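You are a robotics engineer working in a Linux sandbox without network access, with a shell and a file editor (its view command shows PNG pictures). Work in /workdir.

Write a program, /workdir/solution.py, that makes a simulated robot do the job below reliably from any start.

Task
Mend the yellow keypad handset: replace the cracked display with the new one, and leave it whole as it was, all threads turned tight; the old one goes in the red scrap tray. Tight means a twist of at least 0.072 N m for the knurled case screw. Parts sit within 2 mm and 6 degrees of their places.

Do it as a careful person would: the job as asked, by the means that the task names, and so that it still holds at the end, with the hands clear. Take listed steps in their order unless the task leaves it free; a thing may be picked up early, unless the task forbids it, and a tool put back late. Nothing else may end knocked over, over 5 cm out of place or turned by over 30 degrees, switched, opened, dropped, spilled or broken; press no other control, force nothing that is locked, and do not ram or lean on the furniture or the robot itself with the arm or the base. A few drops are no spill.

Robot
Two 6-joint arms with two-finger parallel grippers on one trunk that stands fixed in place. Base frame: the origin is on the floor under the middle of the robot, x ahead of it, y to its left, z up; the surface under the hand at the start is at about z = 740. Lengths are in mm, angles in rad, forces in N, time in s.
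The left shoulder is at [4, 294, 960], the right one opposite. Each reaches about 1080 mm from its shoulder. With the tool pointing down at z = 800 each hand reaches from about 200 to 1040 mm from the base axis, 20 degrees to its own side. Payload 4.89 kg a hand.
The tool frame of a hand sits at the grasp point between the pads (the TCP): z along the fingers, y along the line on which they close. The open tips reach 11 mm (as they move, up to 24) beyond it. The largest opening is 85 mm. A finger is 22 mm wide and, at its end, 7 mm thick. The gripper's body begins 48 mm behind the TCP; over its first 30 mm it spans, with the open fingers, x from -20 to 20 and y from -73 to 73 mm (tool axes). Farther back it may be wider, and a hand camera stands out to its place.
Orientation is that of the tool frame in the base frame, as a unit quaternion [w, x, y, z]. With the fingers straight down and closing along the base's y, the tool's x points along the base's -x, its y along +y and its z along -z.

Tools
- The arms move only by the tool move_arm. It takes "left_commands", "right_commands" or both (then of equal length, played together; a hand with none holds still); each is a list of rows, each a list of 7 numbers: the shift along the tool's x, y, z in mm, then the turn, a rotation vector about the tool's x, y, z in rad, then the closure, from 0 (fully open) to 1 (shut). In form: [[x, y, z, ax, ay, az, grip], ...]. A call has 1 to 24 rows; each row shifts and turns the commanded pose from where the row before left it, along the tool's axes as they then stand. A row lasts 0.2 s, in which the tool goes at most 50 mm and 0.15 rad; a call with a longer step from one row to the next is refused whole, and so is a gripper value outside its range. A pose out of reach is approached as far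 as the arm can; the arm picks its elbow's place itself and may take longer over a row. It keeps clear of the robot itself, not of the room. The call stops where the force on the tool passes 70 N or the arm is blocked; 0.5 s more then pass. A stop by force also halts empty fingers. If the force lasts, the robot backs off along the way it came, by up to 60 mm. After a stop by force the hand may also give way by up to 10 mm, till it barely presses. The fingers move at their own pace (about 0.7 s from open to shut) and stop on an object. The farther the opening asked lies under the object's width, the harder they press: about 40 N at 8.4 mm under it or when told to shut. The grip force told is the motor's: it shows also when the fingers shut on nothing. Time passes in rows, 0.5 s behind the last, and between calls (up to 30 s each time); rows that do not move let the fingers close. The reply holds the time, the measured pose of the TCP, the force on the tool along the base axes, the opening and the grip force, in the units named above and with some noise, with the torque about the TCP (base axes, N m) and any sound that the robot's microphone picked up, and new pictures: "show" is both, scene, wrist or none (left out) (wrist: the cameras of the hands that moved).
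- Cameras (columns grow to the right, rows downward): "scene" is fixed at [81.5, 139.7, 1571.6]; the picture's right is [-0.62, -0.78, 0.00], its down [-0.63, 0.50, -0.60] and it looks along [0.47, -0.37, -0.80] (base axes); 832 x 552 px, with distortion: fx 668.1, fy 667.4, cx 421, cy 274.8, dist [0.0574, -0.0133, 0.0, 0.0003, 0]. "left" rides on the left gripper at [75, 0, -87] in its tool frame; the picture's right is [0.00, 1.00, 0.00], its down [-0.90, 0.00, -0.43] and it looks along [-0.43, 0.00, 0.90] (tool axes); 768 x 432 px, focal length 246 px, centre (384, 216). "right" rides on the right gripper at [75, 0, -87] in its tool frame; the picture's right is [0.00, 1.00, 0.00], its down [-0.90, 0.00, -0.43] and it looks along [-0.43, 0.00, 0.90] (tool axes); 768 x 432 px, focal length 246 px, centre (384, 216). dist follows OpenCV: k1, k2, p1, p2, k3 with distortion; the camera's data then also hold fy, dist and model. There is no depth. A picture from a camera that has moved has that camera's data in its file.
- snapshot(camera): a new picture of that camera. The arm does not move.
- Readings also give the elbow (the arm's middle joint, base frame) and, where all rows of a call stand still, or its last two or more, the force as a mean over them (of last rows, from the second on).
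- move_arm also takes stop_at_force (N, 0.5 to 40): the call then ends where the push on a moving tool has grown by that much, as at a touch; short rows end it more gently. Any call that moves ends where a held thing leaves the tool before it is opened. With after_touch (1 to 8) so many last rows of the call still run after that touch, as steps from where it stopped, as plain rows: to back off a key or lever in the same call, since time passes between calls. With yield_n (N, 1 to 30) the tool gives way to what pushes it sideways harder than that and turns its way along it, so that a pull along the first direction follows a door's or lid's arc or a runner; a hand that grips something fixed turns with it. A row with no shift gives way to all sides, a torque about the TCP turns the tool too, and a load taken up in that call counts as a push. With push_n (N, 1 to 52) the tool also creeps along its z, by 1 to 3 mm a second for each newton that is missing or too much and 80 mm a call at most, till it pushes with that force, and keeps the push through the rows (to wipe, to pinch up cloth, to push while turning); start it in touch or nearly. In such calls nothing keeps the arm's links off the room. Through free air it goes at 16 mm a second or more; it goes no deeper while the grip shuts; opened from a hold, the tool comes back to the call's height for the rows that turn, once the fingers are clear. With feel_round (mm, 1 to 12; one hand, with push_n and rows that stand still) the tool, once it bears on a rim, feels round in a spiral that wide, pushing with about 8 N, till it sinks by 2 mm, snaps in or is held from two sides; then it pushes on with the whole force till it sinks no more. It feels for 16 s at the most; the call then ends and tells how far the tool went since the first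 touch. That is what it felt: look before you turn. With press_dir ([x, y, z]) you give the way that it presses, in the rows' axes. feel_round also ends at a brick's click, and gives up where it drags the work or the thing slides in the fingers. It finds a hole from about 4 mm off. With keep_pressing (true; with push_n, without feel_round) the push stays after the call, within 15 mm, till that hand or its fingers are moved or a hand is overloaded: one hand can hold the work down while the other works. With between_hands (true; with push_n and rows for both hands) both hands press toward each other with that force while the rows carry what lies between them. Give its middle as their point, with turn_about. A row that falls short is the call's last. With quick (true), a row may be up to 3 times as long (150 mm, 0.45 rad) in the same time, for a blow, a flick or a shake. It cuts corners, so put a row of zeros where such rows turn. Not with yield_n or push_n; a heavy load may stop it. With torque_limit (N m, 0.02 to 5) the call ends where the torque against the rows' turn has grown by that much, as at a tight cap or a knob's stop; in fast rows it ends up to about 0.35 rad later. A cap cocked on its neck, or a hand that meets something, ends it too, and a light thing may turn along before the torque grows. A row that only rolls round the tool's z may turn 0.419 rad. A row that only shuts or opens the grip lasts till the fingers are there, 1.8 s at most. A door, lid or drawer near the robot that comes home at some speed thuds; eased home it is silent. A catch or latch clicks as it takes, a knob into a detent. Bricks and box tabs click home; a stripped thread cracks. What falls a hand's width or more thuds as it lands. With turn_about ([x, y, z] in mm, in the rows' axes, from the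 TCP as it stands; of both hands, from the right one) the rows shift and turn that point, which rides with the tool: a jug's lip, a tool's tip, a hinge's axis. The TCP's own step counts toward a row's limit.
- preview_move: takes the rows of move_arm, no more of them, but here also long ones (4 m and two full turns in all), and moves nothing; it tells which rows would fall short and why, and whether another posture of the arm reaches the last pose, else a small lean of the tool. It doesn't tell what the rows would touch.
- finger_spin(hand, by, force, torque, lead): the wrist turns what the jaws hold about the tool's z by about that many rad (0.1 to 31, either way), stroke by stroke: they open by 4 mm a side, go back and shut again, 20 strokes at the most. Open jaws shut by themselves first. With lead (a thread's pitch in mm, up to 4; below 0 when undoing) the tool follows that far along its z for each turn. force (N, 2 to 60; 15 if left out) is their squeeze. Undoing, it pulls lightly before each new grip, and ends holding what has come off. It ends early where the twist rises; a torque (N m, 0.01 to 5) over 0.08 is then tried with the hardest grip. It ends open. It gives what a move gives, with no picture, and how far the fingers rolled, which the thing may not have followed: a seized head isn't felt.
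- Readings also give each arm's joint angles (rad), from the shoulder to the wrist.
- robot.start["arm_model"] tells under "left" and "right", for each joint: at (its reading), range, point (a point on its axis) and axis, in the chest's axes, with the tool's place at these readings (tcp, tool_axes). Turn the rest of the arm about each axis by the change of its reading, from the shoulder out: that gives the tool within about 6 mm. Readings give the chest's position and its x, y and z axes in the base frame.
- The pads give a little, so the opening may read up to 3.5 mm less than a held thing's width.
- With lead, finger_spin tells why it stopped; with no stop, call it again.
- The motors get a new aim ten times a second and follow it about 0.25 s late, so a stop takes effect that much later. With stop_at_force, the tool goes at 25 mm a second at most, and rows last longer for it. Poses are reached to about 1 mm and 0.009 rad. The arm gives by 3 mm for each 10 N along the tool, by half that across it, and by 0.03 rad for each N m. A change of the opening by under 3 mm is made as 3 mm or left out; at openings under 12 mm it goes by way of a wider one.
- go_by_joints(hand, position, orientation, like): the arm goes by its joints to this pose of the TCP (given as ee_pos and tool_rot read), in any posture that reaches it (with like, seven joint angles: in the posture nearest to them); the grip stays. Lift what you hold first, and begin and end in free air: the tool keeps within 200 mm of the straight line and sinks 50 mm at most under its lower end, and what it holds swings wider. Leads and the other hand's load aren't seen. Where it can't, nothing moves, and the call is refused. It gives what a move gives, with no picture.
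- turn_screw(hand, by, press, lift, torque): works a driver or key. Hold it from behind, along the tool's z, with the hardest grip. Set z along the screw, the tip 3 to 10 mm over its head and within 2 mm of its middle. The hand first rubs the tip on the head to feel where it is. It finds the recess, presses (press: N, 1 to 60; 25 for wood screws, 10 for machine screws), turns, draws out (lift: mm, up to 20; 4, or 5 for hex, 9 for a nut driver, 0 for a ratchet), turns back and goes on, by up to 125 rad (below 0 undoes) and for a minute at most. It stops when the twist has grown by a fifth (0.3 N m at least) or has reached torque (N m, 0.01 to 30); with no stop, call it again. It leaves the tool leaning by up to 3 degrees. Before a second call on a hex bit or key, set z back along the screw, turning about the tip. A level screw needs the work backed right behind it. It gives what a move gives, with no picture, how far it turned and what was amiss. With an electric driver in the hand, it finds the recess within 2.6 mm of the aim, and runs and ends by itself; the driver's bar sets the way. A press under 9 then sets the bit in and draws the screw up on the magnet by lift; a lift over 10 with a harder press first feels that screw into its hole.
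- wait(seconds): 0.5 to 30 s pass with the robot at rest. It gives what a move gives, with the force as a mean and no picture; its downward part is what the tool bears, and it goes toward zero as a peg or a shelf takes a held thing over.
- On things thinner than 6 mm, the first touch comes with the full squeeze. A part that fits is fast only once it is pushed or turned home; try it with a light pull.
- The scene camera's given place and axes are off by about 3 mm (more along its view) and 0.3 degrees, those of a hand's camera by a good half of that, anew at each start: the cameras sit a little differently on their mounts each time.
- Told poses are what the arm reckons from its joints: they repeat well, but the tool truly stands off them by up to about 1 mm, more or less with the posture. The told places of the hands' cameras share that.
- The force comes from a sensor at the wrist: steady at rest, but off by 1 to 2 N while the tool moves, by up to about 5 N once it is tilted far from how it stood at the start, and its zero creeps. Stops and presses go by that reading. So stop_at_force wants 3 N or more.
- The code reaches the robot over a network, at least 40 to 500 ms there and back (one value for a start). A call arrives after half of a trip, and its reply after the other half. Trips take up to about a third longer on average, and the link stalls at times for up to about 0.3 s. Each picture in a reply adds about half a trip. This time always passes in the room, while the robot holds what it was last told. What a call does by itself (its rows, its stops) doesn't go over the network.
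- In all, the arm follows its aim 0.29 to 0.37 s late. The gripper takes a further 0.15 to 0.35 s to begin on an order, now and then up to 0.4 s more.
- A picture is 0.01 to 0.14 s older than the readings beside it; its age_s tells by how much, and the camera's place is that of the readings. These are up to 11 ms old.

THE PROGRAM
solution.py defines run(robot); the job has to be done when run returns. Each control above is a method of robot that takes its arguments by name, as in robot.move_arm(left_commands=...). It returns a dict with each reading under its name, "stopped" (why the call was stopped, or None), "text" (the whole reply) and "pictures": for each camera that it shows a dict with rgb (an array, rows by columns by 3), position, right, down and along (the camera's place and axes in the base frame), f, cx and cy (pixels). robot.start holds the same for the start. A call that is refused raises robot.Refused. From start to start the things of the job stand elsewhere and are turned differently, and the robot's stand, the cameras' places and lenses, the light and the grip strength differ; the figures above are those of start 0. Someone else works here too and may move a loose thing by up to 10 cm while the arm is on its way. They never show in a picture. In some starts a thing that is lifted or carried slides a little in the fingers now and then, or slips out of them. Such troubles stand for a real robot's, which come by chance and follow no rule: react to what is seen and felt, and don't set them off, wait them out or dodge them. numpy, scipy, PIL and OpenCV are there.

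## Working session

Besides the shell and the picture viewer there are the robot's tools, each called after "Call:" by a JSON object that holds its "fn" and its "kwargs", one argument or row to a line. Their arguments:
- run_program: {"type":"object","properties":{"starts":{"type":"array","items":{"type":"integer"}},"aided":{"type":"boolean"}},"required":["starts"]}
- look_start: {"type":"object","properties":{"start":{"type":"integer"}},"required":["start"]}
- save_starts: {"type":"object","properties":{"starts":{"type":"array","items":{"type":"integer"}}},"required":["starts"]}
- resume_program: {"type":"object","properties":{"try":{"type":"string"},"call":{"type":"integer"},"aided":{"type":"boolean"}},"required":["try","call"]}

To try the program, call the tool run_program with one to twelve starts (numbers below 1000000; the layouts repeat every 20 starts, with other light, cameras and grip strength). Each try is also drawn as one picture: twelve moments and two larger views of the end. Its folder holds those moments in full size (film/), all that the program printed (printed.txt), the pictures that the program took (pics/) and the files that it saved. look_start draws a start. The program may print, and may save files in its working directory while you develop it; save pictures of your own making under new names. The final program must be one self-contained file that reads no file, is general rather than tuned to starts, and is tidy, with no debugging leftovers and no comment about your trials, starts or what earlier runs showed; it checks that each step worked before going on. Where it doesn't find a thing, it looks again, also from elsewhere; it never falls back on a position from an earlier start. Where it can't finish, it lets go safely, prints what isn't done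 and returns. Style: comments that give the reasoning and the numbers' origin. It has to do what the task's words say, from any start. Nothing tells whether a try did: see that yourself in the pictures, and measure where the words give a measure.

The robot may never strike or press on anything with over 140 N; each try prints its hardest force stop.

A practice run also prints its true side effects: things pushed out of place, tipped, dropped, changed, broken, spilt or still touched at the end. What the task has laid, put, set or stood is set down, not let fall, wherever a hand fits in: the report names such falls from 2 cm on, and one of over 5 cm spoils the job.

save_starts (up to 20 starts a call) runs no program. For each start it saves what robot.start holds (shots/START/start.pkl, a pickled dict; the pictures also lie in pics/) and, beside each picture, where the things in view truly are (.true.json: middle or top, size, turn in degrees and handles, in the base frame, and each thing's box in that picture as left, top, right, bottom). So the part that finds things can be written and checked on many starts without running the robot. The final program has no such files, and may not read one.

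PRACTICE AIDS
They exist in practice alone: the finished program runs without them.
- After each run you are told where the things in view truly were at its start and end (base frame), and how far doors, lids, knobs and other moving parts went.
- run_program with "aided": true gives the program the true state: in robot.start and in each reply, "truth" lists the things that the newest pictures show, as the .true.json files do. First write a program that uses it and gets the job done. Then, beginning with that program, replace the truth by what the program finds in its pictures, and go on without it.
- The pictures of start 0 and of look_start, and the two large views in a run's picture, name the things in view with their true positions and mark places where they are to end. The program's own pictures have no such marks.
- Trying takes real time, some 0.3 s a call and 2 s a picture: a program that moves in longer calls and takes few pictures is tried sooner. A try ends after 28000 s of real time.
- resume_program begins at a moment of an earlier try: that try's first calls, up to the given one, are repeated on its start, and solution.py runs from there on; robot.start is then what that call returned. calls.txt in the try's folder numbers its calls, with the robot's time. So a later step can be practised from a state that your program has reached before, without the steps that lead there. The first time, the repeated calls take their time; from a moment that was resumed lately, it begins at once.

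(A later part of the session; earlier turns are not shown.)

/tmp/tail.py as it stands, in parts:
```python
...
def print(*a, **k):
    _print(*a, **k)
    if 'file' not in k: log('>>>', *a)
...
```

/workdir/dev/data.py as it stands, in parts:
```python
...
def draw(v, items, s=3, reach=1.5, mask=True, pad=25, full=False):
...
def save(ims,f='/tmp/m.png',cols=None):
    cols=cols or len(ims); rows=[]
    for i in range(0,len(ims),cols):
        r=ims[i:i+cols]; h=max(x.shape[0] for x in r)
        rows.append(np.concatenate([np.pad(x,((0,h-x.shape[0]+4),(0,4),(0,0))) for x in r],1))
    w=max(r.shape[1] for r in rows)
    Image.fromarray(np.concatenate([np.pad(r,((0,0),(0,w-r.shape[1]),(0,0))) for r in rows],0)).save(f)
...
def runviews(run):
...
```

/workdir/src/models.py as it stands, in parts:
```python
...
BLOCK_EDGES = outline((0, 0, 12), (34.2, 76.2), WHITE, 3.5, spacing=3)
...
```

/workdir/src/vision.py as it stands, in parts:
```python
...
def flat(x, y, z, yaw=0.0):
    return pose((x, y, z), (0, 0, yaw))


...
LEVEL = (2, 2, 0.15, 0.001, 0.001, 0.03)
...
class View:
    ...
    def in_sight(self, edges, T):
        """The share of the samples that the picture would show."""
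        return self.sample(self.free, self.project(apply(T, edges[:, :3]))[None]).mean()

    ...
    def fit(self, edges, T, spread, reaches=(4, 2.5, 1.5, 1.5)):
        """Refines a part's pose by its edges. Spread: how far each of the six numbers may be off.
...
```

View /workdir/runs/026_start32/film.png

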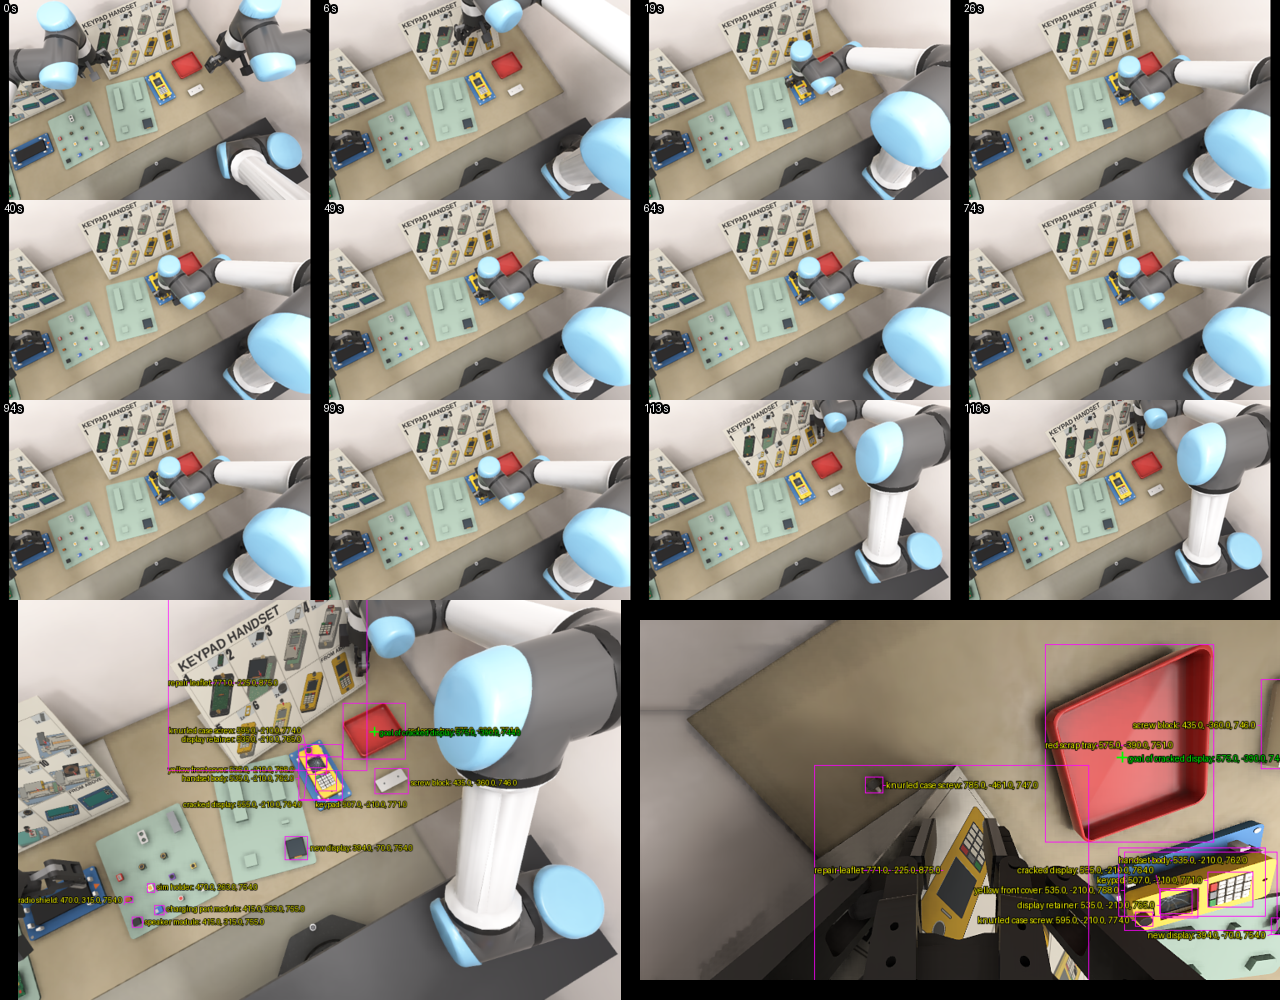

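```bash
cd /workdir && for s in 28 29 30 31 32 33 34 35 36 37 38 39; do echo "--- $s"; awk '/==== step 1/,/==== step 2/' runs/026_start$s/debug.txt | grep 'fit' | cut -c1-100; done; ls runs/026_start32/pics
```

```text
--- 28
      fit BOARD_EDGES ['LEVEL'] [610.12 -229.83 739.96 | 0 0 14] q=0.09 d=[0.12 0.17 -0.00 | 0 0 14]
      fit BOARD_EDGES ['LEVEL'] [637.97 9.32 739.98 | 0 0 2] q=1.00 d=[-0.03 0.32 0.02 | 0 0 4]
      fit BOARD_EDGES ['LEVEL'] [637.94 9.19 739.99 | -0 0 -3140] q=0.52 d=[0.03 0.12 0.01 | -0 -0 -
      fit BLOCK_EDGES ['LEVEL'] [611.16 -230.00 739.96 | -0 0 3] q=0.00 d=[1.16 0.00 0.00 | -0 0 3]
      fit BLOCK_EDGES ['LEVEL'] [585.60 -359.32 739.97 | -0 -0 0] q=1.00 d=[-0.41 -0.31 0.01 | -0 -0
      fit TRAY_EDGES ['LEVEL'] [610.00 -230.00 739.96 | 0 0 0] q=0.00 d=[0.00 0.00 0.00 | 0 0 0]
      fit TRAY_EDGES ['LEVEL'] [727.54 -390.83 739.96 | 0 0 2] q=0.95 d=[2.55 -0.80 0.00 | 0 0 12]
--- 29
      fit BOARD_EDGES ['LEVEL'] [610.01 -229.09 738.66 | 0 0 -9] q=0.16 d=[0.01 0.91 -0.00 | 0 0 -9]
      fit BOARD_EDGES ['LEVEL'] [592.28 -50.27 738.67 | 0 0 -65] q=0.98 d=[0.29 -0.25 0.01 | 0 0 -2]
      fit BOARD_EDGES ['LEVEL'] [592.26 -50.24 738.70 | 0 -0 3077] q=0.50 d=[0.01 -0.03 0.02 | -0 -0
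      fit BLOCK_EDGES ['LEVEL'] [610.00 -230.00 738.66 | 0 0 0] q=0.00 d=[0.00 0.00 0.00 | 0 0 0]
      fit BLOCK_EDGES ['LEVEL'] [534.24 -359.54 738.66 | -0 -0 2] q=1.00 d=[0.25 0.46 0.00 | -0 -0 -
      fit TRAY_EDGES ['LEVEL'] [612.53 -230.06 738.66 | 0 0 -18] q=0.00 d=[2.53 -0.06 0.00 | 0 0 -18
      fit TRAY_EDGES ['LEVEL'] [675.62 -390.07 738.67 | -0 0 -6] q=0.96 d=[0.63 -1.07 0.01 | -0 0 4]
--- 30
      fit BOARD_EDGES ['LEVEL'] [610.59 -232.17 739.86 | 0 -0 17] q=0.14 d=[0.59 -2.17 -0.00 | 0 -0 
      fit BOARD_EDGES ['LEVEL'] [597.42 -100.31 739.83 | -0 0 54] q=1.00 d=[0.40 -0.33 -0.03 | -0 0 
      fit BOARD_EDGES ['LEVEL'] [597.40 -100.29 739.81 | -0 -0 -3088] q=0.51 d=[0.01 -0.02 -0.01 | 0
      fit BLOCK_EDGES ['LEVEL'] [610.00 -230.00 739.86 | 0 0 0] q=0.00 d=[0.00 0.00 0.00 | 0 0 0]
      fit BLOCK_EDGES ['LEVEL'] [535.95 -411.19 739.87 | -0 -0 5] q=1.00 d=[-0.05 -0.19 0.00 | -0 -0
      fit TRAY_EDGES ['LEVEL'] [611.17 -230.00 739.86 | -0 0 24] q=0.00 d=[1.17 -0.00 0.00 | -0 0 24
      fit TRAY_EDGES ['LEVEL'] [677.74 -441.87 739.86 | 0 0 3] q=0.76 d=[1.73 -0.89 -0.00 | 0 0 -5]
--- 31
      fit BOARD_EDGES ['LEVEL'] [610.00 -228.35 739.66 | 0 0 -4] q=0.13 d=[0.00 1.65 -0.00 | 0 0 -4]
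      fit BOARD_EDGES ['LEVEL'] [592.90 -49.49 739.65 | -0 0 -44] q=0.99 d=[-0.07 -0.50 -0.01 | -0 0
      fit BOARD_EDGES ['LEVEL'] [592.90 -49.55 739.64 | 0 -0 3098] q=0.51 d=[0.00 0.06 -0.00 | -0 -0
      fit BLOCK_EDGES ['LEVEL'] [610.00 -230.00 739.66 | 0 0 0] q=0.00 d=[0.00 0.00 0.00 | 0 0 0]
      fit BLOCK_EDGES ['LEVEL'] [534.59 -359.13 739.66 | -0 -0 4] q=1.00 d=[-0.41 -0.13 0.00 | -0 -0
      fit TRAY_EDGES ['LEVEL'] [613.28 -230.07 739.66 | 0 0 -17] q=0.00 d=[3.28 -0.07 0.00 | 0 0 -17
      fit TRAY_EDGES ['LEVEL'] [676.06 -390.17 739.66 | 0 0 2] q=0.89 d=[1.05 -1.17 -0.01 | 0 0 -6]
--- 32
      fit BOARD_EDGES ['LEVEL'] [609.08 -228.56 738.86 | 0 -0 -1] q=0.10 d=[-0.92 1.44 -0.00 | 0 -0 
      fit BOARD_EDGES ['LEVEL'] [505.30 -35.78 738.80 | -0 0 -224] q=0.97 d=[-0.73 0.06 -0.06 | -0 0
      fit BOARD_EDGES ['LEVEL'] [505.03 -35.85 738.78 | 0 1 2916] q=0.46 d=[0.24 0.13 -0.02 | 0 -0 -
      fit BLOCK_EDGES ['LEVEL'] [610.00 -230.00 738.86 | 0 0 0] q=0.00 d=[0.00 0.00 0.00 | 0 0 0]
      fit BLOCK_EDGES ['LEVEL'] [728.95 -416.66 738.86 | -0 -0 1136] q=0.53 d=[-0.63 -0.22 0.00 | -0
      fit TRAY_EDGES ['LEVEL'] [610.00 -230.00 738.86 | 0 0 0] q=0.00 d=[0.00 0.00 0.00 | 0 0 0]
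      fit TRAY_EDGES ['LEVEL'] [573.83 -391.42 738.86 | 0 -0 5] q=0.89 d=[-0.18 -1.42 0.00 | 0 -0 -4
--- 33
      fit BOARD_EDGES ['LEVEL'] [609.97 -228.26 740.16 | 0 0 17] q=0.07 d=[-0.03 1.74 -0.00 | 0 0 17
      fit BOARD_EDGES ['LEVEL'] [586.94 -21.93 740.16 | 0 0 -31] q=0.99 d=[-0.06 0.07 -0.00 | 0 0 -3
      fit BOARD_EDGES ['LEVEL'] [586.92 -21.97 740.15 | 0 -0 3111] q=0.51 d=[0.02 0.05 -0.00 | -0 -0
      fit BLOCK_EDGES ['LEVEL'] [610.00 -230.00 740.16 | 0 0 0] q=0.00 d=[0.00 0.00 0.00 | 0 0 0]
      fit BLOCK_EDGES ['LEVEL'] [535.28 -359.39 740.17 | -0 0 2] q=1.00 d=[0.28 -0.39 0.01 | -0 0 -1
      fit TRAY_EDGES ['LEVEL'] [609.14 -229.67 740.16 | -0 -0 3] q=0.00 d=[-0.86 0.33 0.00 | -0 -0 3
      fit TRAY_EDGES ['LEVEL'] [676.53 -390.08 740.16 | 0 0 6] q=0.88 d=[1.52 -1.09 -0.00 | 0 0 -2]
--- 34
      fit BOARD_EDGES ['LEVEL'] [610.12 -230.84 739.46 | 0 -0 -5] q=0.05 d=[0.12 -0.84 0.00 | 0 -0 -
      fit BOARD_EDGES ['LEVEL'] [713.34 -41.49 739.45 | -0 0 -82] q=0.98 d=[0.30 0.53 -0.01 | -0 0 -
      fit BOARD_EDGES ['LEVEL'] [713.34 -41.49 739.44 | 0 -0 3060] q=0.50 d=[-0.00 -0.00 -0.01 | -0 
      fit BLOCK_EDGES ['LEVEL'] [611.58 -230.00 739.46 | 0 0 0] q=0.07 d=[1.58 0.00 0.00 | 0 0 0]
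      fit BLOCK_EDGES ['LEVEL'] [633.33 -359.48 739.46 | 0 -0 2] q=1.00 d=[0.34 0.52 0.00 | 0 -0 -13
      fit TRAY_EDGES ['LEVEL'] [610.00 -230.00 739.46 | 0 0 0] q=0.00 d=[0.00 0.00 0.00 | 0 0 0]
      fit TRAY_EDGES ['LEVEL'] [776.17 -390.26 739.47 | 0 0 8] q=0.87 d=[3.16 -1.29 0.00 | 0 0 0]
--- 35
      fit BOARD_EDGES ['LEVEL'] [610.50 -231.69 739.86 | 0 0 5] q=0.06 d=[0.50 -1.69 -0.00 | 0 0 5]
      fit BOARD_EDGES ['LEVEL'] [657.07 -34.85 739.80 | -0 0 212] q=0.98 d=[0.10 0.13 -0.06 | -0 0 -
      fit BOARD_EDGES ['LEVEL'] [657.15 -34.84 739.76 | -0 -1 -2931] q=0.49 d=[-0.08 0.00 -0.04 | 0 
      fit BLOCK_EDGES ['LEVEL'] [615.09 -229.85 739.87 | -0 0 3] q=0.48 d=[5.09 0.15 0.00 | -0 0 3]
      fit BLOCK_EDGES ['LEVEL'] [583.98 -361.96 739.87 | -0 -0 6] q=1.00 d=[-0.02 0.04 0.01 | -0 -0 
      fit TRAY_EDGES ['LEVEL'] [610.00 -230.00 739.86 | 0 0 0] q=0.00 d=[0.00 0.00 0.00 | 0 0 0]
      fit TRAY_EDGES ['LEVEL'] [726.48 -393.15 739.86 | 0 0 1] q=0.95 d=[2.49 -1.12 0.00 | 0 0 11]
--- 36
      fit BOARD_EDGES ['LEVEL'] [609.74 -228.17 739.76 | 0 0 -5] q=0.11 d=[-0.26 1.83 -0.00 | 0 0 -5
      fit BOARD_EDGES ['LEVEL'] [517.30 -35.04 739.74 | -0 0 150] q=1.00 d=[-0.70 0.06 -0.02 | -0 0 
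      fit BOARD_EDGES ['LEVEL'] [517.20 -35.06 739.74 | -0 -0 -2992] q=0.47 d=[0.11 0.00 -0.00 | 0 -
      fit BLOCK_EDGES ['LEVEL'] [610.00 -230.00 739.76 | 0 0 0] q=0.00 d=[0.00 0.00 0.00 | 0 0 0]
      fit BLOCK_EDGES ['LEVEL'] [731.12 -416.80 739.76 | -0 -0 1136] q=0.53 d=[-0.68 -0.43 0.00 | -0
      fit TRAY_EDGES ['LEVEL'] [610.00 -230.00 739.76 | 0 0 0] q=0.00 d=[0.00 0.00 0.00 | 0 0 0]
      fit TRAY_EDGES ['LEVEL'] [575.07 -390.49 739.76 | 0 -0 8] q=0.94 d=[0.07 -0.49 0.00 | 0 -0 -0]
--- 37
      fit BOARD_EDGES ['LEVEL'] [609.96 -227.61 739.26 | 0 0 12] q=0.08 d=[-0.04 2.39 -0.00 | 0 0 12
      fit BOARD_EDGES ['LEVEL'] [598.29 -27.27 739.25 | -0 0 203] q=0.99 d=[0.23 -0.33 -0.01 | -0 0 
      fit BOARD_EDGES ['LEVEL'] [598.30 -27.32 739.24 | -0 -0 -2938] q=0.51 d=[0.01 0.05 -0.00 | -0 
      fit BLOCK_EDGES ['LEVEL'] [610.00 -230.00 739.26 | 0 0 0] q=0.00 d=[0.00 0.00 0.00 | 0 0 0]
      fit BLOCK_EDGES ['LEVEL'] [533.85 -358.91 739.26 | -0 -0 1] q=1.00 d=[-0.15 0.09 0.00 | -0 -0 
      fit TRAY_EDGES ['LEVEL'] [613.24 -230.07 739.26 | 0 0 -17] q=0.05 d=[3.24 -0.07 0.00 | 0 0 -17
      fit TRAY_EDGES ['LEVEL'] [675.01 -389.60 739.27 | 0 -0 4] q=0.94 d=[1.01 -0.61 0.01 | 0 -0 -4]
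--- 38
      fit BOARD_EDGES ['LEVEL'] [609.98 -228.34 739.26 | 0 0 16] q=0.07 d=[-0.02 1.66 -0.00 | 0 0 16
      fit BOARD_EDGES ['LEVEL'] [614.44 -19.78 739.25 | 0 0 159] q=1.00 d=[0.47 0.15 -0.01 | 0 0 -4]
      fit BOARD_EDGES ['LEVEL'] [614.47 -19.82 739.25 | -0 0 -2983] q=0.51 d=[-0.02 0.04 0.00 | -0 -
      fit BLOCK_EDGES ['LEVEL'] [610.00 -230.00 739.26 | 0 0 0] q=0.00 d=[0.00 0.00 0.00 | 0 0 0]
      fit BLOCK_EDGES ['LEVEL'] [535.28 -358.60 739.26 | 0 0 3] q=1.00 d=[0.28 0.40 0.00 | 0 0 -11]
      fit TRAY_EDGES ['LEVEL'] [608.75 -229.49 739.26 | -0 -0 5] q=0.00 d=[-1.25 0.51 0.00 | -0 -0 5
      fit TRAY_EDGES ['LEVEL'] [676.74 -389.45 739.26 | 0 0 -3] q=0.69 d=[1.73 -1.46 -0.01 | 0 0 -12
--- 39
      fit BOARD_EDGES ['LEVEL'] [610.01 -229.47 739.46 | -0 0 -22] q=0.06 d=[0.01 0.53 0.00 | -0 0 -
      fit BOARD_EDGES ['LEVEL'] [652.19 -58.65 739.46 | 0 0 -28] q=1.00 d=[0.18 0.35 0.00 | 0 0 -0]
      fit BOARD_EDGES ['LEVEL'] [652.19 -58.72 739.47 | 0 -0 3113] q=0.50 d=[-0.00 0.07 0.01 | -0 -0
      fit BLOCK_EDGES ['LEVEL'] [614.77 -230.31 739.46 | 0 0 4] q=0.33 d=[4.77 -0.31 0.00 | 0 0 4]
      fit BLOCK_EDGES ['LEVEL'] [583.79 -410.94 739.46 | -0 -0 3] q=1.00 d=[-0.21 0.07 0.00 | -0 -0 
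      fit TRAY_EDGES ['LEVEL'] [610.00 -230.00 739.46 | 0 0 0] q=0.00 d=[0.00 0.00 0.00 | 0 0 0]
      fit TRAY_EDGES ['LEVEL'] [726.05 -442.13 739.46 | 0 0 -9] q=0.73 d=[2.06 -1.10 0.00 | 0 0 1]
000_left.json
000_left.png
000_right.json
000_right.png
000_scene.json
000_scene.png
004_right.json
004_right.png
007_right.json
007_right.png
009_right.json
009_right.png
012_right.json
012_right.png
020_right.json
020_right.png
023_right.json
023_right.png
```

```bash
cd /workdir && cat > /tmp/a.py <<'EOF'
import sys; sys.path.insert(0,'/workdir/dev')
from data import *
from models import *
V=runviews('026_start32')
v=V[15]()
a=draw(v,[(BLOCK_EDGES,flat(435,-360,738.9)),(BLOCK_EDGES,flat(728.95,-416.66,738.86,1.136))],s=2,full=True)
print(v.in_sight(BLOCK_EDGES,flat(435,-360,738.9)), v.fit(BLOCK_EDGES,flat(435,-360,738.9),LEVEL))
save([a])
EOF
python /tmp/a.py
```

```text
0.58429277 (array([[ 9.99995074e-01, -3.13880083e-03, -4.98007515e-06,
         4.33908026e+02],
       [ 3.13880090e-03,  9.99995074e-01,  1.36383251e-05,
        -3.61034234e+02],
       [ 4.93724263e-06, -1.36538894e-05,  1.00000000e+00,
         7.38906081e+02],
       [ 0.00000000e+00,  0.00000000e+00,  0.00000000e+00,
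         1.00000000e+00]]), np.float64(1.0))
```

View /tmp/m.png

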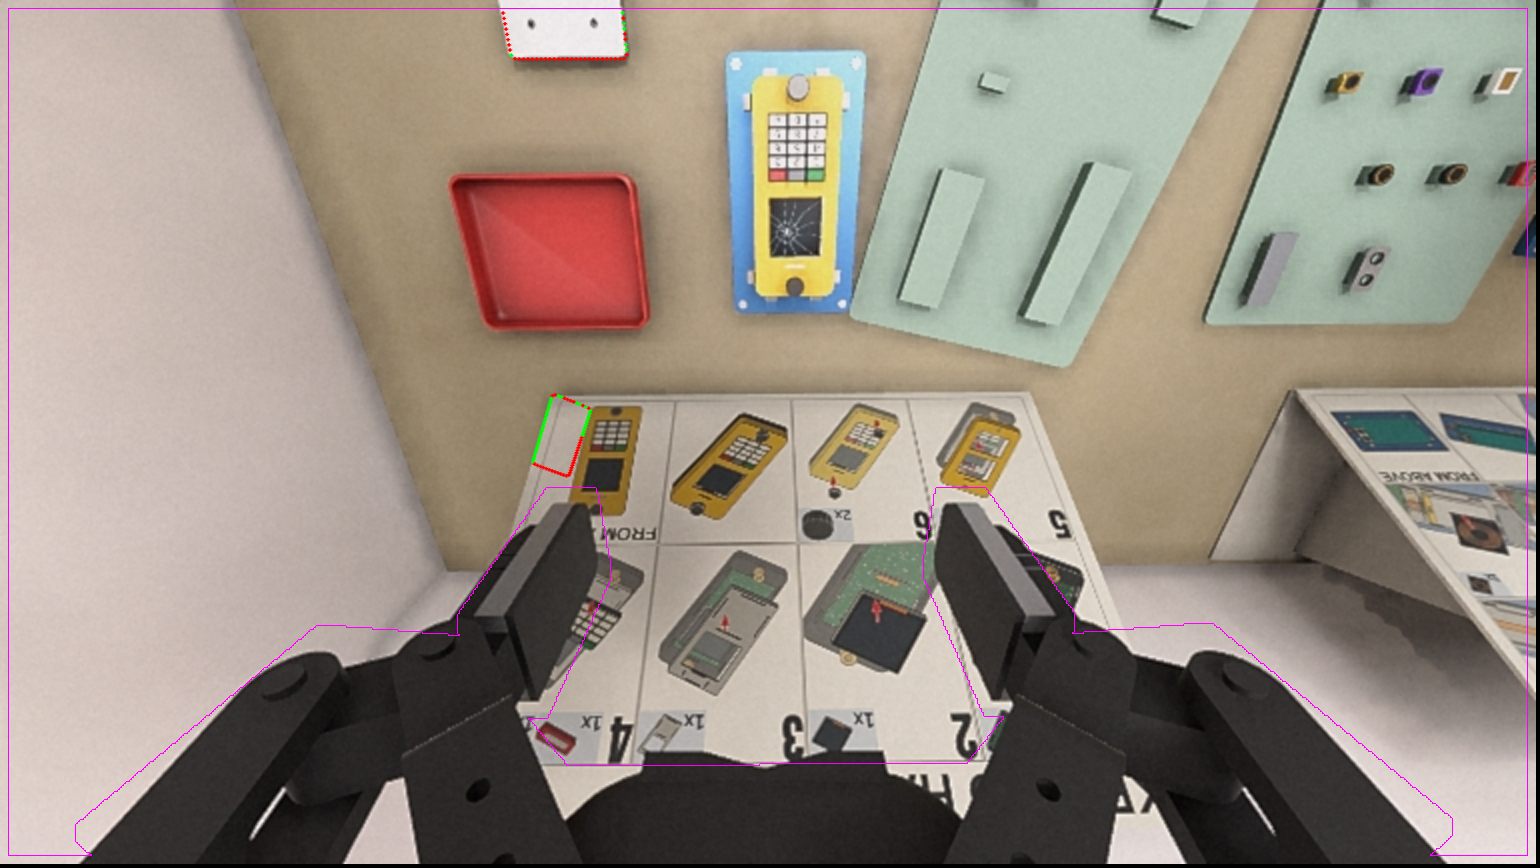

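```bash
cd /workdir && grep -l 'leant\|heard' runs/026_*/debug.txt; grep -h 'heard' runs/026_*/debug.txt | cut -c1-250 | head; awk '/==== step 5/,0' runs/026_start34/debug.txt | cut -c1-330 | sed -e 's/; d case screw[^;]*//g' -e 's/; cked display[^;]*//' -e 's/; handset body.*//' | grep -v 'tighten' | cut -c1-230 | head -120
```

```text
runs/026_start32/debug.txt
runs/026_start36/debug.txt
==== step 5 at call 102
#103 t=241.7 locate<pick<move n=13 [609.50 -92.60 811.00 | -4 -0 -84] F=[0.6, -0.2, -1.0] Tz=0.0 w=54.8 ff=0.1 q7=0.412 
#104 PIC look<look<locate<pick<move
      truth: new display 611,-93,752 y-5 t0; lay retainer 784,-98,752 y-5 t0; keypad 756,-95,757 y-5 t0;  front cover 775,4,749 y-5 t0; spares board 715,-42,740 y-5 t0
      fit DISPLAY_EDGES ['LEVEL'] [609.36 -93.27 751.46 | -0 -0 -84] q=0.98 d=[0.00 0.05 -0.00 | -0 -0 -1]
      fit DISPLAY_EDGES ['LEVEL'] [609.48 -93.28 751.46 | -0 -0 3057] q=0.61 d=[-0.13 0.01 -0.00 | -0 0 -1]
#105 t=243.3 pick<move<fit_new_display n=3 [609.80 -93.70 781.30 | -2 2 -84] F=[0.0, -0.2, 0.3] Tz=0.02 w=54.8 ff=0.2 q7=0.408 
#106 t=244.6 lower<pick<move<fit_new_display n=3 [609.90 -93.20 773.80 | -2 -0 -84] F=[0.3, 0.1, 0.4] Tz=0.0 w=54.8 ff=0.0 q7=0.41 
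#107 t=246.0 pick<move<fit_new_display n=1 [609.90 -93.20 773.90 | -2 -0 -84] F=[0.03, 0.22, 0.41] Tz=0.0 w=44.0 ff=32.8 q7=0.41 
#108 t=249.5 bring<put<move n=14 [753.50 -210.20 800.70 | 0 -0 0] F=[-0.2, 0.4, 0.1] Tz=-0.01 w=44.0 ff=31.9 q7=0.108 
#109 PIC look<bring<put<move<fit_new_display
      truth: new display 754,-210,779 y0 t0; lay retainer 784,-98,752 y-5 t0; keypad 756,-95,757 y-5 t0;  front cover 775,4,749 y-5 t0
      fit DISPLAY_EDGES ['IN_PADS'] [752.95 -209.98 778.25 | -0 -2 -1] q=0.87 d=[-0.01 0.22 -0.01 | -0 -2 -1]
      fit BODY_EDGES ['LEVEL'] [733.26 -209.87 761.39 | -0 0 5] q=0.90 d=[0.19 -0.39 -0.07 | -0 0 3]
#110 t=251.3 put<move<fit_new_display n=4 [753.80 -210.00 787.50 | 0 -0 4] F=[0.4, 0.2, 0.0] Tz=0.01 w=44.0 ff=32.2 q7=0.103 
#111 t=252.9 lower<put<move<fit_new_display n=5 [754.10 -210.20 785.10 | 0 -0 4] F=[0.7, 0.2, 0.9] Tz=0.0 w=44.0 ff=31.8 q7=0.103 ['stopped in row 5 (right hand): the force on the tool changed by as much as was asked; the commande
#112 t=254.2 press<put<move<fit_new_display n=3 [754.10 -210.20 785.10 | 0 -0 4] F=[0.4, -0.05, 2.41] Tz=0.0 w=44.0 ff=32.4 q7=0.103 
>>>    put new display [ 0.29 -0.22  1.19 -0.   -0.   -0.  ]
#113 t=256.6 locate<sits<move n=6 [753.70 -210.20 811.50 | 0 -0 4] F=[0.2, 0.5, -0.2] Tz=-0.01 w=54.8 ff=0.1 q7=0.103 
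#114 PIC look<look<locate<sits<move
      truth: new display 755,-210,762 y1 t0; lay retainer 784,-98,752 y-5 t0; keypad 756,-95,757 y-5 t0; iece capsule 831,-102,757 y-5 t0;  front cover 775,4,749 y-5 t0
      fit DISPLAY_EDGES ['LEVEL'] [753.25 -209.62 761.46 | -0 0 10] q=0.88 d=[-0.01 0.15 0.00 | -0 0 5]
      fit DISPLAY_EDGES ['LEVEL'] [753.30 -209.63 761.47 | 0 -0 -3126] q=0.47 d=[-0.05 0.01 0.01 | 0 0 6]
      fit DISPLAY_EDGES ['SEATED'] [753.21 -209.64 761.59 | -3 -1 9] q=0.88 d=[-0.04 -0.02 0.12 | -3 -1 -0]
      fit BODY_EDGES ['LEVEL'] [733.20 -209.75 761.43 | -0 0 5] q=0.90 d=[-0.06 0.11 -0.03 | -0 0 0]
>>>    sits new display [0.01 0.01 0.12] [-2.88 -0.78  4.18]
>>> done: fit the new display
==== step 6 at call 114
#115 t=259.3 locate<pick<move n=7 [783.20 -97.10 811.30 | -4 4 -84] F=[0.0, 0.1, 0.0] Tz=0.0 w=60.8 ff=0.1 q7=0.333 
#116 PIC look<look<locate<pick<move
      truth: new display 755,-210,762 y1 t0; lay retainer 784,-98,752 y-5 t0; keypad 756,-95,757 y-5 t0; iece capsule 831,-102,757 y-5 t0;  front cover 775,4,749 y-5 t0; spares board 715,-42,740 y-5 t0
      fit RETAINER_EDGES ['LEVEL'] [782.91 -97.52 751.40 | 0 0 -84] q=0.83 d=[0.17 -0.18 -0.06 | 0 0 0]
      fit RETAINER_EDGES ['LEVEL'] [782.91 -97.52 751.40 | 0 0 -84] q=0.83 d=[0.17 -0.18 -0.06 | 0 0 4]
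      fit RETAINER_EDGES ['LEVEL'] [788.53 -96.88 744.46 | 0 -0 -87] q=0.48 d=[0.39 0.50 0.00 | 0 -0 24]
      fit RETAINER_EDGES ['LEVEL'] [788.50 -96.68 743.45 | 0 -0 -86] q=0.46 d=[-0.36 0.61 -0.01 | 0 -0 25]
      fit RETAINER_EDGES ['LEVEL'] [773.13 -98.46 761.46 | -0 -0 -83] q=0.49 d=[-0.25 0.26 -0.00 | -0 -0 -6]
      fit RETAINER_EDGES ['LEVEL'] [789.18 -96.73 739.46 | 0 -0 -72] q=0.56 d=[-0.20 -0.74 0.00 | 0 -0 -6]
      fit RETAINER_EDGES ['LEVEL'] [782.94 -97.52 751.35 | 0 -0 3057] q=0.71 d=[-0.03 -0.01 -0.05 | -0 -0 -0]
#117 t=261.9 pick<move<fit_retainer n=3 [778.10 -97.20 781.60 | 2 -0 -90] F=[0.1, -0.1, 0.5] Tz=0.02 w=60.8 ff=0.0 q7=0.34 
#118 t=263.3 lower<pick<move<fit_retainer n=3 [778.10 -97.20 773.90 | 2 -2 -90] F=[0.4, 0.0, 0.0] Tz=0.02 w=60.8 ff=0.0 q7=0.34 
#119 t=265.3 pick<move<fit_retainer n=1 [778.00 -97.10 773.90 | 2 -0 -90] F=[0.34, 0.45, 0.02] Tz=0.01 w=50.0 ff=40.2 q7=0.34 
#120 t=268.3 bring<put<move n=11 [727.80 -210.20 800.90 | -2 2 2] F=[-0.1, 0.7, 0.1] Tz=-0.01 w=50.0 ff=39.9 q7=0.11 
#121 PIC look<bring<put<move<fit_retainer
      truth: new display 755,-210,762 y1 t0; lay retainer 734,-210,779 y0 t0; keypad 706,-210,784 y0 t0; iece capsule 781,-209,784 y0 t0;  front cover 775,4,749 y-5 t0
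      fit RETAINER_EDGES ['IN_PADS'] [732.81 -209.55 778.42 | -1 4 6] q=0.91 d=[0.13 0.69 0.04 | 1 2 4]
      fit SHELL_EDGES ['LEVEL'] [733.39 -209.68 761.47 | -0 0 6] q=0.87 d=[0.18 0.08 0.00 | -0 0 1]
#122 t=269.8 put<move<fit_retainer n=3 [728.50 -210.50 790.50 | 0 2 2] F=[0.2, 0.2, 0.1] Tz=0.01 w=50.0 ff=40.4 q7=0.11 
#123 t=271.9 lower<put<move<fit_retainer n=7 [728.30 -210.40 783.70 | -2 2 2] F=[0.1, 0.6, 0.4] Tz=0.01 w=50.0 ff=40.6 q7=0.11 ['stopped in row 7 (right hand): the force on the tool changed by as much as was asked; the commanded p
#124 t=273.3 press<put<move<fit_retainer n=3 [728.40 -210.30 783.70 | -2 -0 2] F=[-0.2, 0.48, 2.42] Tz=0.01 w=50.0 ff=40.3 q7=0.11 
>>>    put retainer [ 0.07  0.08 -0.23 -0.    0.   -0.  ]
#125 t=275.6 locate<sits<move n=6 [733.30 -209.30 811.80 | -2 -0 2] F=[0.0, -0.2, -0.1] Tz=0.0 w=61.2 ff=0.2 q7=0.112 
#126 PIC look<look<locate<sits<move
      truth: new display 755,-210,762 y1 t0; lay retainer 735,-210,762 y0 t0; keypad 707,-210,767 y0 t0; iece capsule 781,-210,767 y0 t0;  front cover 775,4,749 y-5 t0
      fit RETAINER_EDGES ['LEVEL'] [733.23 -210.12 761.47 | 0 0 5] q=0.99 d=[-0.16 -0.44 0.01 | 0 0 -1]
      fit RETAINER_EDGES ['LEVEL'] [733.23 -210.11 761.49 | -0 0 -3136] q=0.81 d=[-0.00 -0.01 0.02 | -0 -0 0]
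      fit RETAINER_EDGES ['SEATED'] [733.19 -210.12 761.57 | 2 2 5] q=0.99 d=[-0.05 0.00 0.10 | 2 2 0]
      fit SHELL_EDGES ['LEVEL'] [733.38 -209.98 761.38 | -0 0 5] q=0.85 d=[-0.01 -0.31 -0.08 | 0 0 -1]
      fit SHELL_EDGES ['LEVEL'] [733.38 -209.99 761.38 | 0 0 5] q=0.85 d=[1.00 0.68 -0.08 | 0 0 1]
>>>    sits retainer [-0.2  -0.13  0.11] [ 1.62  1.86 -0.06]
#127 t=277.3 locate<sits<fit_retainer n=3 [705.50 -209.90 811.50 | -2 -0 2] F=[0.0, 0.2, -0.4] Tz=0.0 w=61.2 ff=0.1 q7=0.115 
#128 PIC look<look<locate<sits<fit_retainer
      truth: new display 755,-210,762 y1 t0; lay retainer 735,-210,762 y0 t0; keypad 707,-210,767 y0 t0; iece capsule 781,-210,767 y0 t0;  front cover 775,4,749 y-5 t0
      fit KEYPAD_EDGES ['LEVEL'] [705.00 -210.03 766.48 | -0 -0 4] q=0.97 d=[-0.38 0.11 0.02 | -0 -0 -2]
      fit KEYPAD_EDGES ['LEVEL'] [705.03 -210.02 766.49 | 0 -0 -3135] q=0.70 d=[-0.03 -0.01 0.01 | -0 0 3]
      fit KEYPAD_EDGES ['SEATED'] [704.88 -210.03 766.73 | -1 -4 3] q=0.97 d=[-0.12 -0.01 0.25 | -1 -4 -0]
      fit SHELL_EDGES ['LEVEL'] [733.28 -209.68 761.42 | 0 0 6] q=0.80 d=[-0.10 0.31 -0.04 | 0 0 1]
      fit SHELL_EDGES ['LEVEL'] [733.28 -209.68 761.42 | 0 0 6] q=0.80 d=[-0.10 0.31 -0.04 | 0 0 3]
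>>>    sits keypad [-0.4  -0.19  0.27] [-1.38 -4.16 -2.4 ]
#129 t=279.4 locate<sits<fit_retainer n=5 [780.50 -209.00 811.60 | -2 -0 2] F=[0.0, -0.2, 0.3] Tz=0.01 w=61.2 ff=0.1 q7=0.105 
#130 PIC look<look<locate<sits<fit_retainer
      truth: new display 755,-210,762 y1 t0; lay retainer 735,-210,762 y0 t0; keypad 707,-210,767 y0 t0; iece capsule 781,-210,767 y0 t0;  front cover 775,4,749 y-5 t0
      fit EARPIECE_EDGES ['LEVEL'] [779.90 -209.65 766.46 | -0 0 6] q=0.77 d=[-0.38 -0.25 -0.00 | -0 0 0]
      fit EARPIECE_EDGES ['LEVEL'] [779.91 -209.63 766.46 | -0 0 -6] q=0.76 d=[-0.36 -0.23 -0.01 | -0 0 3]
      fit EARPIECE_EDGES ['LEVEL'] [789.12 -210.86 751.46 | -0 -0 -9] q=0.65 d=[-0.49 -0.76 -0.00 | -0 -0 1]
      fit EARPIECE_EDGES ['LEVEL'] [793.55 -209.26 744.46 | -0 -0 -4] q=0.42 d=[-0.07 0.84 -0.00 | -0 -0 6]
      fit EARPIECE_EDGES ['LEVEL'] [794.17 -208.95 743.46 | -0 -0 -4] q=0.42 d=[-0.09 1.09 -0.00 | -0 -0 6]
      fit EARPIECE_EDGES ['LEVEL'] [796.71 -207.94 739.46 | 0 -0 42] q=0.55 d=[-0.26 0.14 -0.00 | 0 -0 -6]
      fit EARPIECE_EDGES ['LOOSE'] [780.80 -209.72 764.92 | -3 8 6] q=0.83 d=[0.90 -0.08 -1.53 | -3 8 0]
      fit EARPIECE_EDGES ['SEATED'] [779.96 -209.66 766.35 | -0 1 6] q=0.77 d=[0.06 -0.01 -0.11 | -0 1 0]
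      fit SHELL_EDGES ['LEVEL'] [733.22 -210.00 761.36 | 0 0 5] q=0.74 d=[-0.06 -0.32 -0.10 | 0 0 -1]
      fit SHELL_EDGES ['LEVEL'] [733.23 -210.00 761.36 | 0 0 5] q=0.74 d=[-1.05 -0.32 -0.10 | 0 0 2]
>>>    sits earpiece [-0.27  0.1  -0.11] [-0.23  0.68  1.22]
>>> done: put back retainer, keypad and earpiece
==== step 7 at call 130
#131 t=282.8 locate<pick<move n=10 [773.30 4.00 811.80 | 0 -2 -82] F=[0.5, 0.2, -0.3] Tz=0.01 w=69.2 ff=0.1 q7=0.456 
#132 PIC look<look<locate<pick<move
      truth: new display 755,-210,762 y1 t0; lay retainer 735,-210,762 y0 t0; keypad 707,-210,767 y0 t0; iece capsule 781,-210,767 y0 t0;  front cover 775,4,749 y-5 t0; spares board 715,-42,740 y-5 t0
      fit COVER_EDGES ['LEVEL'] [773.43 3.91 748.48 | -0 -0 -82] q=0.93 d=[0.00 0.09 0.02 | -0 -0 -0]
      fit COVER_EDGES ['LEVEL'] [773.79 3.88 748.45 | 0 -0 3060] q=0.57 d=[-0.36 -0.00 -0.03 | 0 -0 -0]
#133 t=284.3 pick<move<fit_cover n=3 [773.90 4.00 779.20 | 2 -2 -86] F=[0.1, 0.0, 0.1] Tz=0.0 w=69.2 ff=0.0 q7=0.459 
#134 t=285.7 lower<pick<move<fit_cover n=3 [773.80 3.80 770.70 | 2 -2 -86] F=[0.2, 0.1, 0.3] Tz=-0.01 w=69.2 ff=0.0 q7=0.459 
#135 t=287.0 pick<move<fit_cover n=1 [773.80 3.80 771.00 | 2 -2 -86] F=[0.07, 0.19, 0.79] Tz=0.0 w=58.0 ff=29.3 q7=0.459 
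#136 t=291.0 bring<put<move n=16 [733.40 -210.10 801.20 | -2 -2 4] F=[0.4, 0.6, 0.1] Tz=-0.01 w=58.0 ff=29.5 q7=0.11 
#137 PIC look<bring<put<move<fit_cover
      truth: new display 755,-210,762 y1 t0; lay retainer 735,-210,762 y0 t0; keypad 707,-210,767 y0 t0; iece capsule 781,-210,767 y0 t0;  front cover 735,-210,779 y0 t0
      fit COVER_EDGES ['IN_PADS'] [733.44 -209.78 778.73 | -1 -1 5] q=0.93 d=[0.41 0.37 0.05 | 1 1 1]
#138 t=292.5 put<move<fit_cover n=3 [733.60 -210.00 796.60 | -2 -2 4] F=[0.4, 0.3, -0.2] Tz=0.0 w=58.0 ff=29.4 q7=0.11 
#139 t=295.5 lower<put<move<fit_cover n=11 [733.50 -210.60 783.70 | -2 -2 2] F=[0.1, 0.4, 0.8] Tz=0.01 w=58.0 ff=29.2 q7=0.108 ['stopped in row 11 (right hand): the force on the tool changed by as much as was asked; the commanded 
#140 t=296.9 press<put<move<fit_cover n=3 [733.50 -210.60 783.60 | -4 -2 2] F=[-0.02, 0.54, 2.68] Tz=0.01 w=58.0 ff=29.5 q7=0.11 
>>>    put cover [ 0.27 -0.23 -0.33 -0.   -0.   -0.  ]
#141 t=299.2 locate<sits<move n=6 [733.40 -210.50 811.70 | -4 -2 2] F=[0.1, 0.3, -0.4] Tz=-0.01 w=69.2 ff=0.1 q7=0.11 
#142 PIC look<look<locate<sits<move
      truth: new display 755,-210,762 y1 t0; lay retainer 735,-210,762 y0 t0; keypad 707,-210,767 y0 t0; iece capsule 781,-210,767 y0 t0;  front cover 735,-210,762 y0 t0
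      fit COVER_EDGES ['LEVEL'] [733.24 -210.21 761.42 | 0 0 5] q=0.97 d=[0.02 -0.20 -0.04 | 0 0 0]
      fit COVER_EDGES ['LEVEL'] [733.43 -210.20 761.40 | -0 0 -3136] q=0.58 d=[-0.19 -0.01 -0.02 | -0 -0 0]
      fit COVER_EDGES ['SEATED'] [733.31 -210.20 761.32 | 2 0 5] q=0.97 d=[0.07 0.01 -0.10 | 2 -0 -0]
>>>    sits cover [ 0.08 -0.19 -0.14] [ 1.69 -0.    0.04]
>>> done: put back the cover
==== step 8 at call 142
#143 t=302.6 locate<take_screw<fasten n=9 [633.40 -359.40 811.30 | -4 -2 2] F=[0.6, 0.4, -0.2] Tz=-0.01 w=22.0 ff=0.1 q7=-0.131 
#144 PIC look<look<locate<take_screw<fasten
      truth: new display 755,-210,762 y1 t0; lay retainer 735,-210,762 y0 t0; keypad 707,-210,767 y0 t0;  front cover 735,-210,762 y0 t0; screw block 635,-360,740 y0 t0; d scrap tray 775,-390,740 y0 t0
      fit BLOCK_EDGES ['LEVEL'] [633.19 -359.46 739.46 | -0 0 3] q=1.00 d=[-0.33 0.09 -0.01 | -0 0 4]
#145 t=304.1 locate<take_screw<fasten n=3 [631.80 -378.70 811.40 | -4 -2 2] F=[0.5, 0.3, 0.2] Tz=0.01 w=22.0 ff=0.1 q7=-0.166 
#146 PIC look<look<locate<take_screw<fasten
      truth: new display 755,-210,762 y1 t0; lay retainer 735,-210,762 y0 t0; keypad 707,-210,767 y0 t0;  front cover 735,-210,762 y0 t0; screw block 635,-360,740 y0 t0; d scrap tray 775,-390,740 y0 t0
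      fit SCREW_EDGES ['LEVEL'] [632.37 -378.71 751.45 | 0 -0 5] q=1.00 d=[0.02 0.10 -0.01 | 0 -0 0]
#147 t=306.0 take_screw<fasten<fasten_screws n=5 [632.60 -378.90 784.60 | -0 -4 -1571] F=[0.0, 0.3, 0.0] Tz=0.01 w=22.0 ff=0.1 q7=1.408 
#148 t=307.4 lower<take_screw<fasten<fasten_screws n=3 [632.40 -378.70 776.80 | -2 -4 -1568] F=[0.2, 0.0, 0.4] Tz=0.01 w=22.0 ff=0.0 q7=1.405 
#149 t=311.1 take_screw<fasten<fasten_screws n=7 [632.30 -378.80 776.90 | 6 -4 6] F=[0.3, 0.3, 0.5] Tz=0.01 w=13.6 ff=40.3 q7=-0.175 
```

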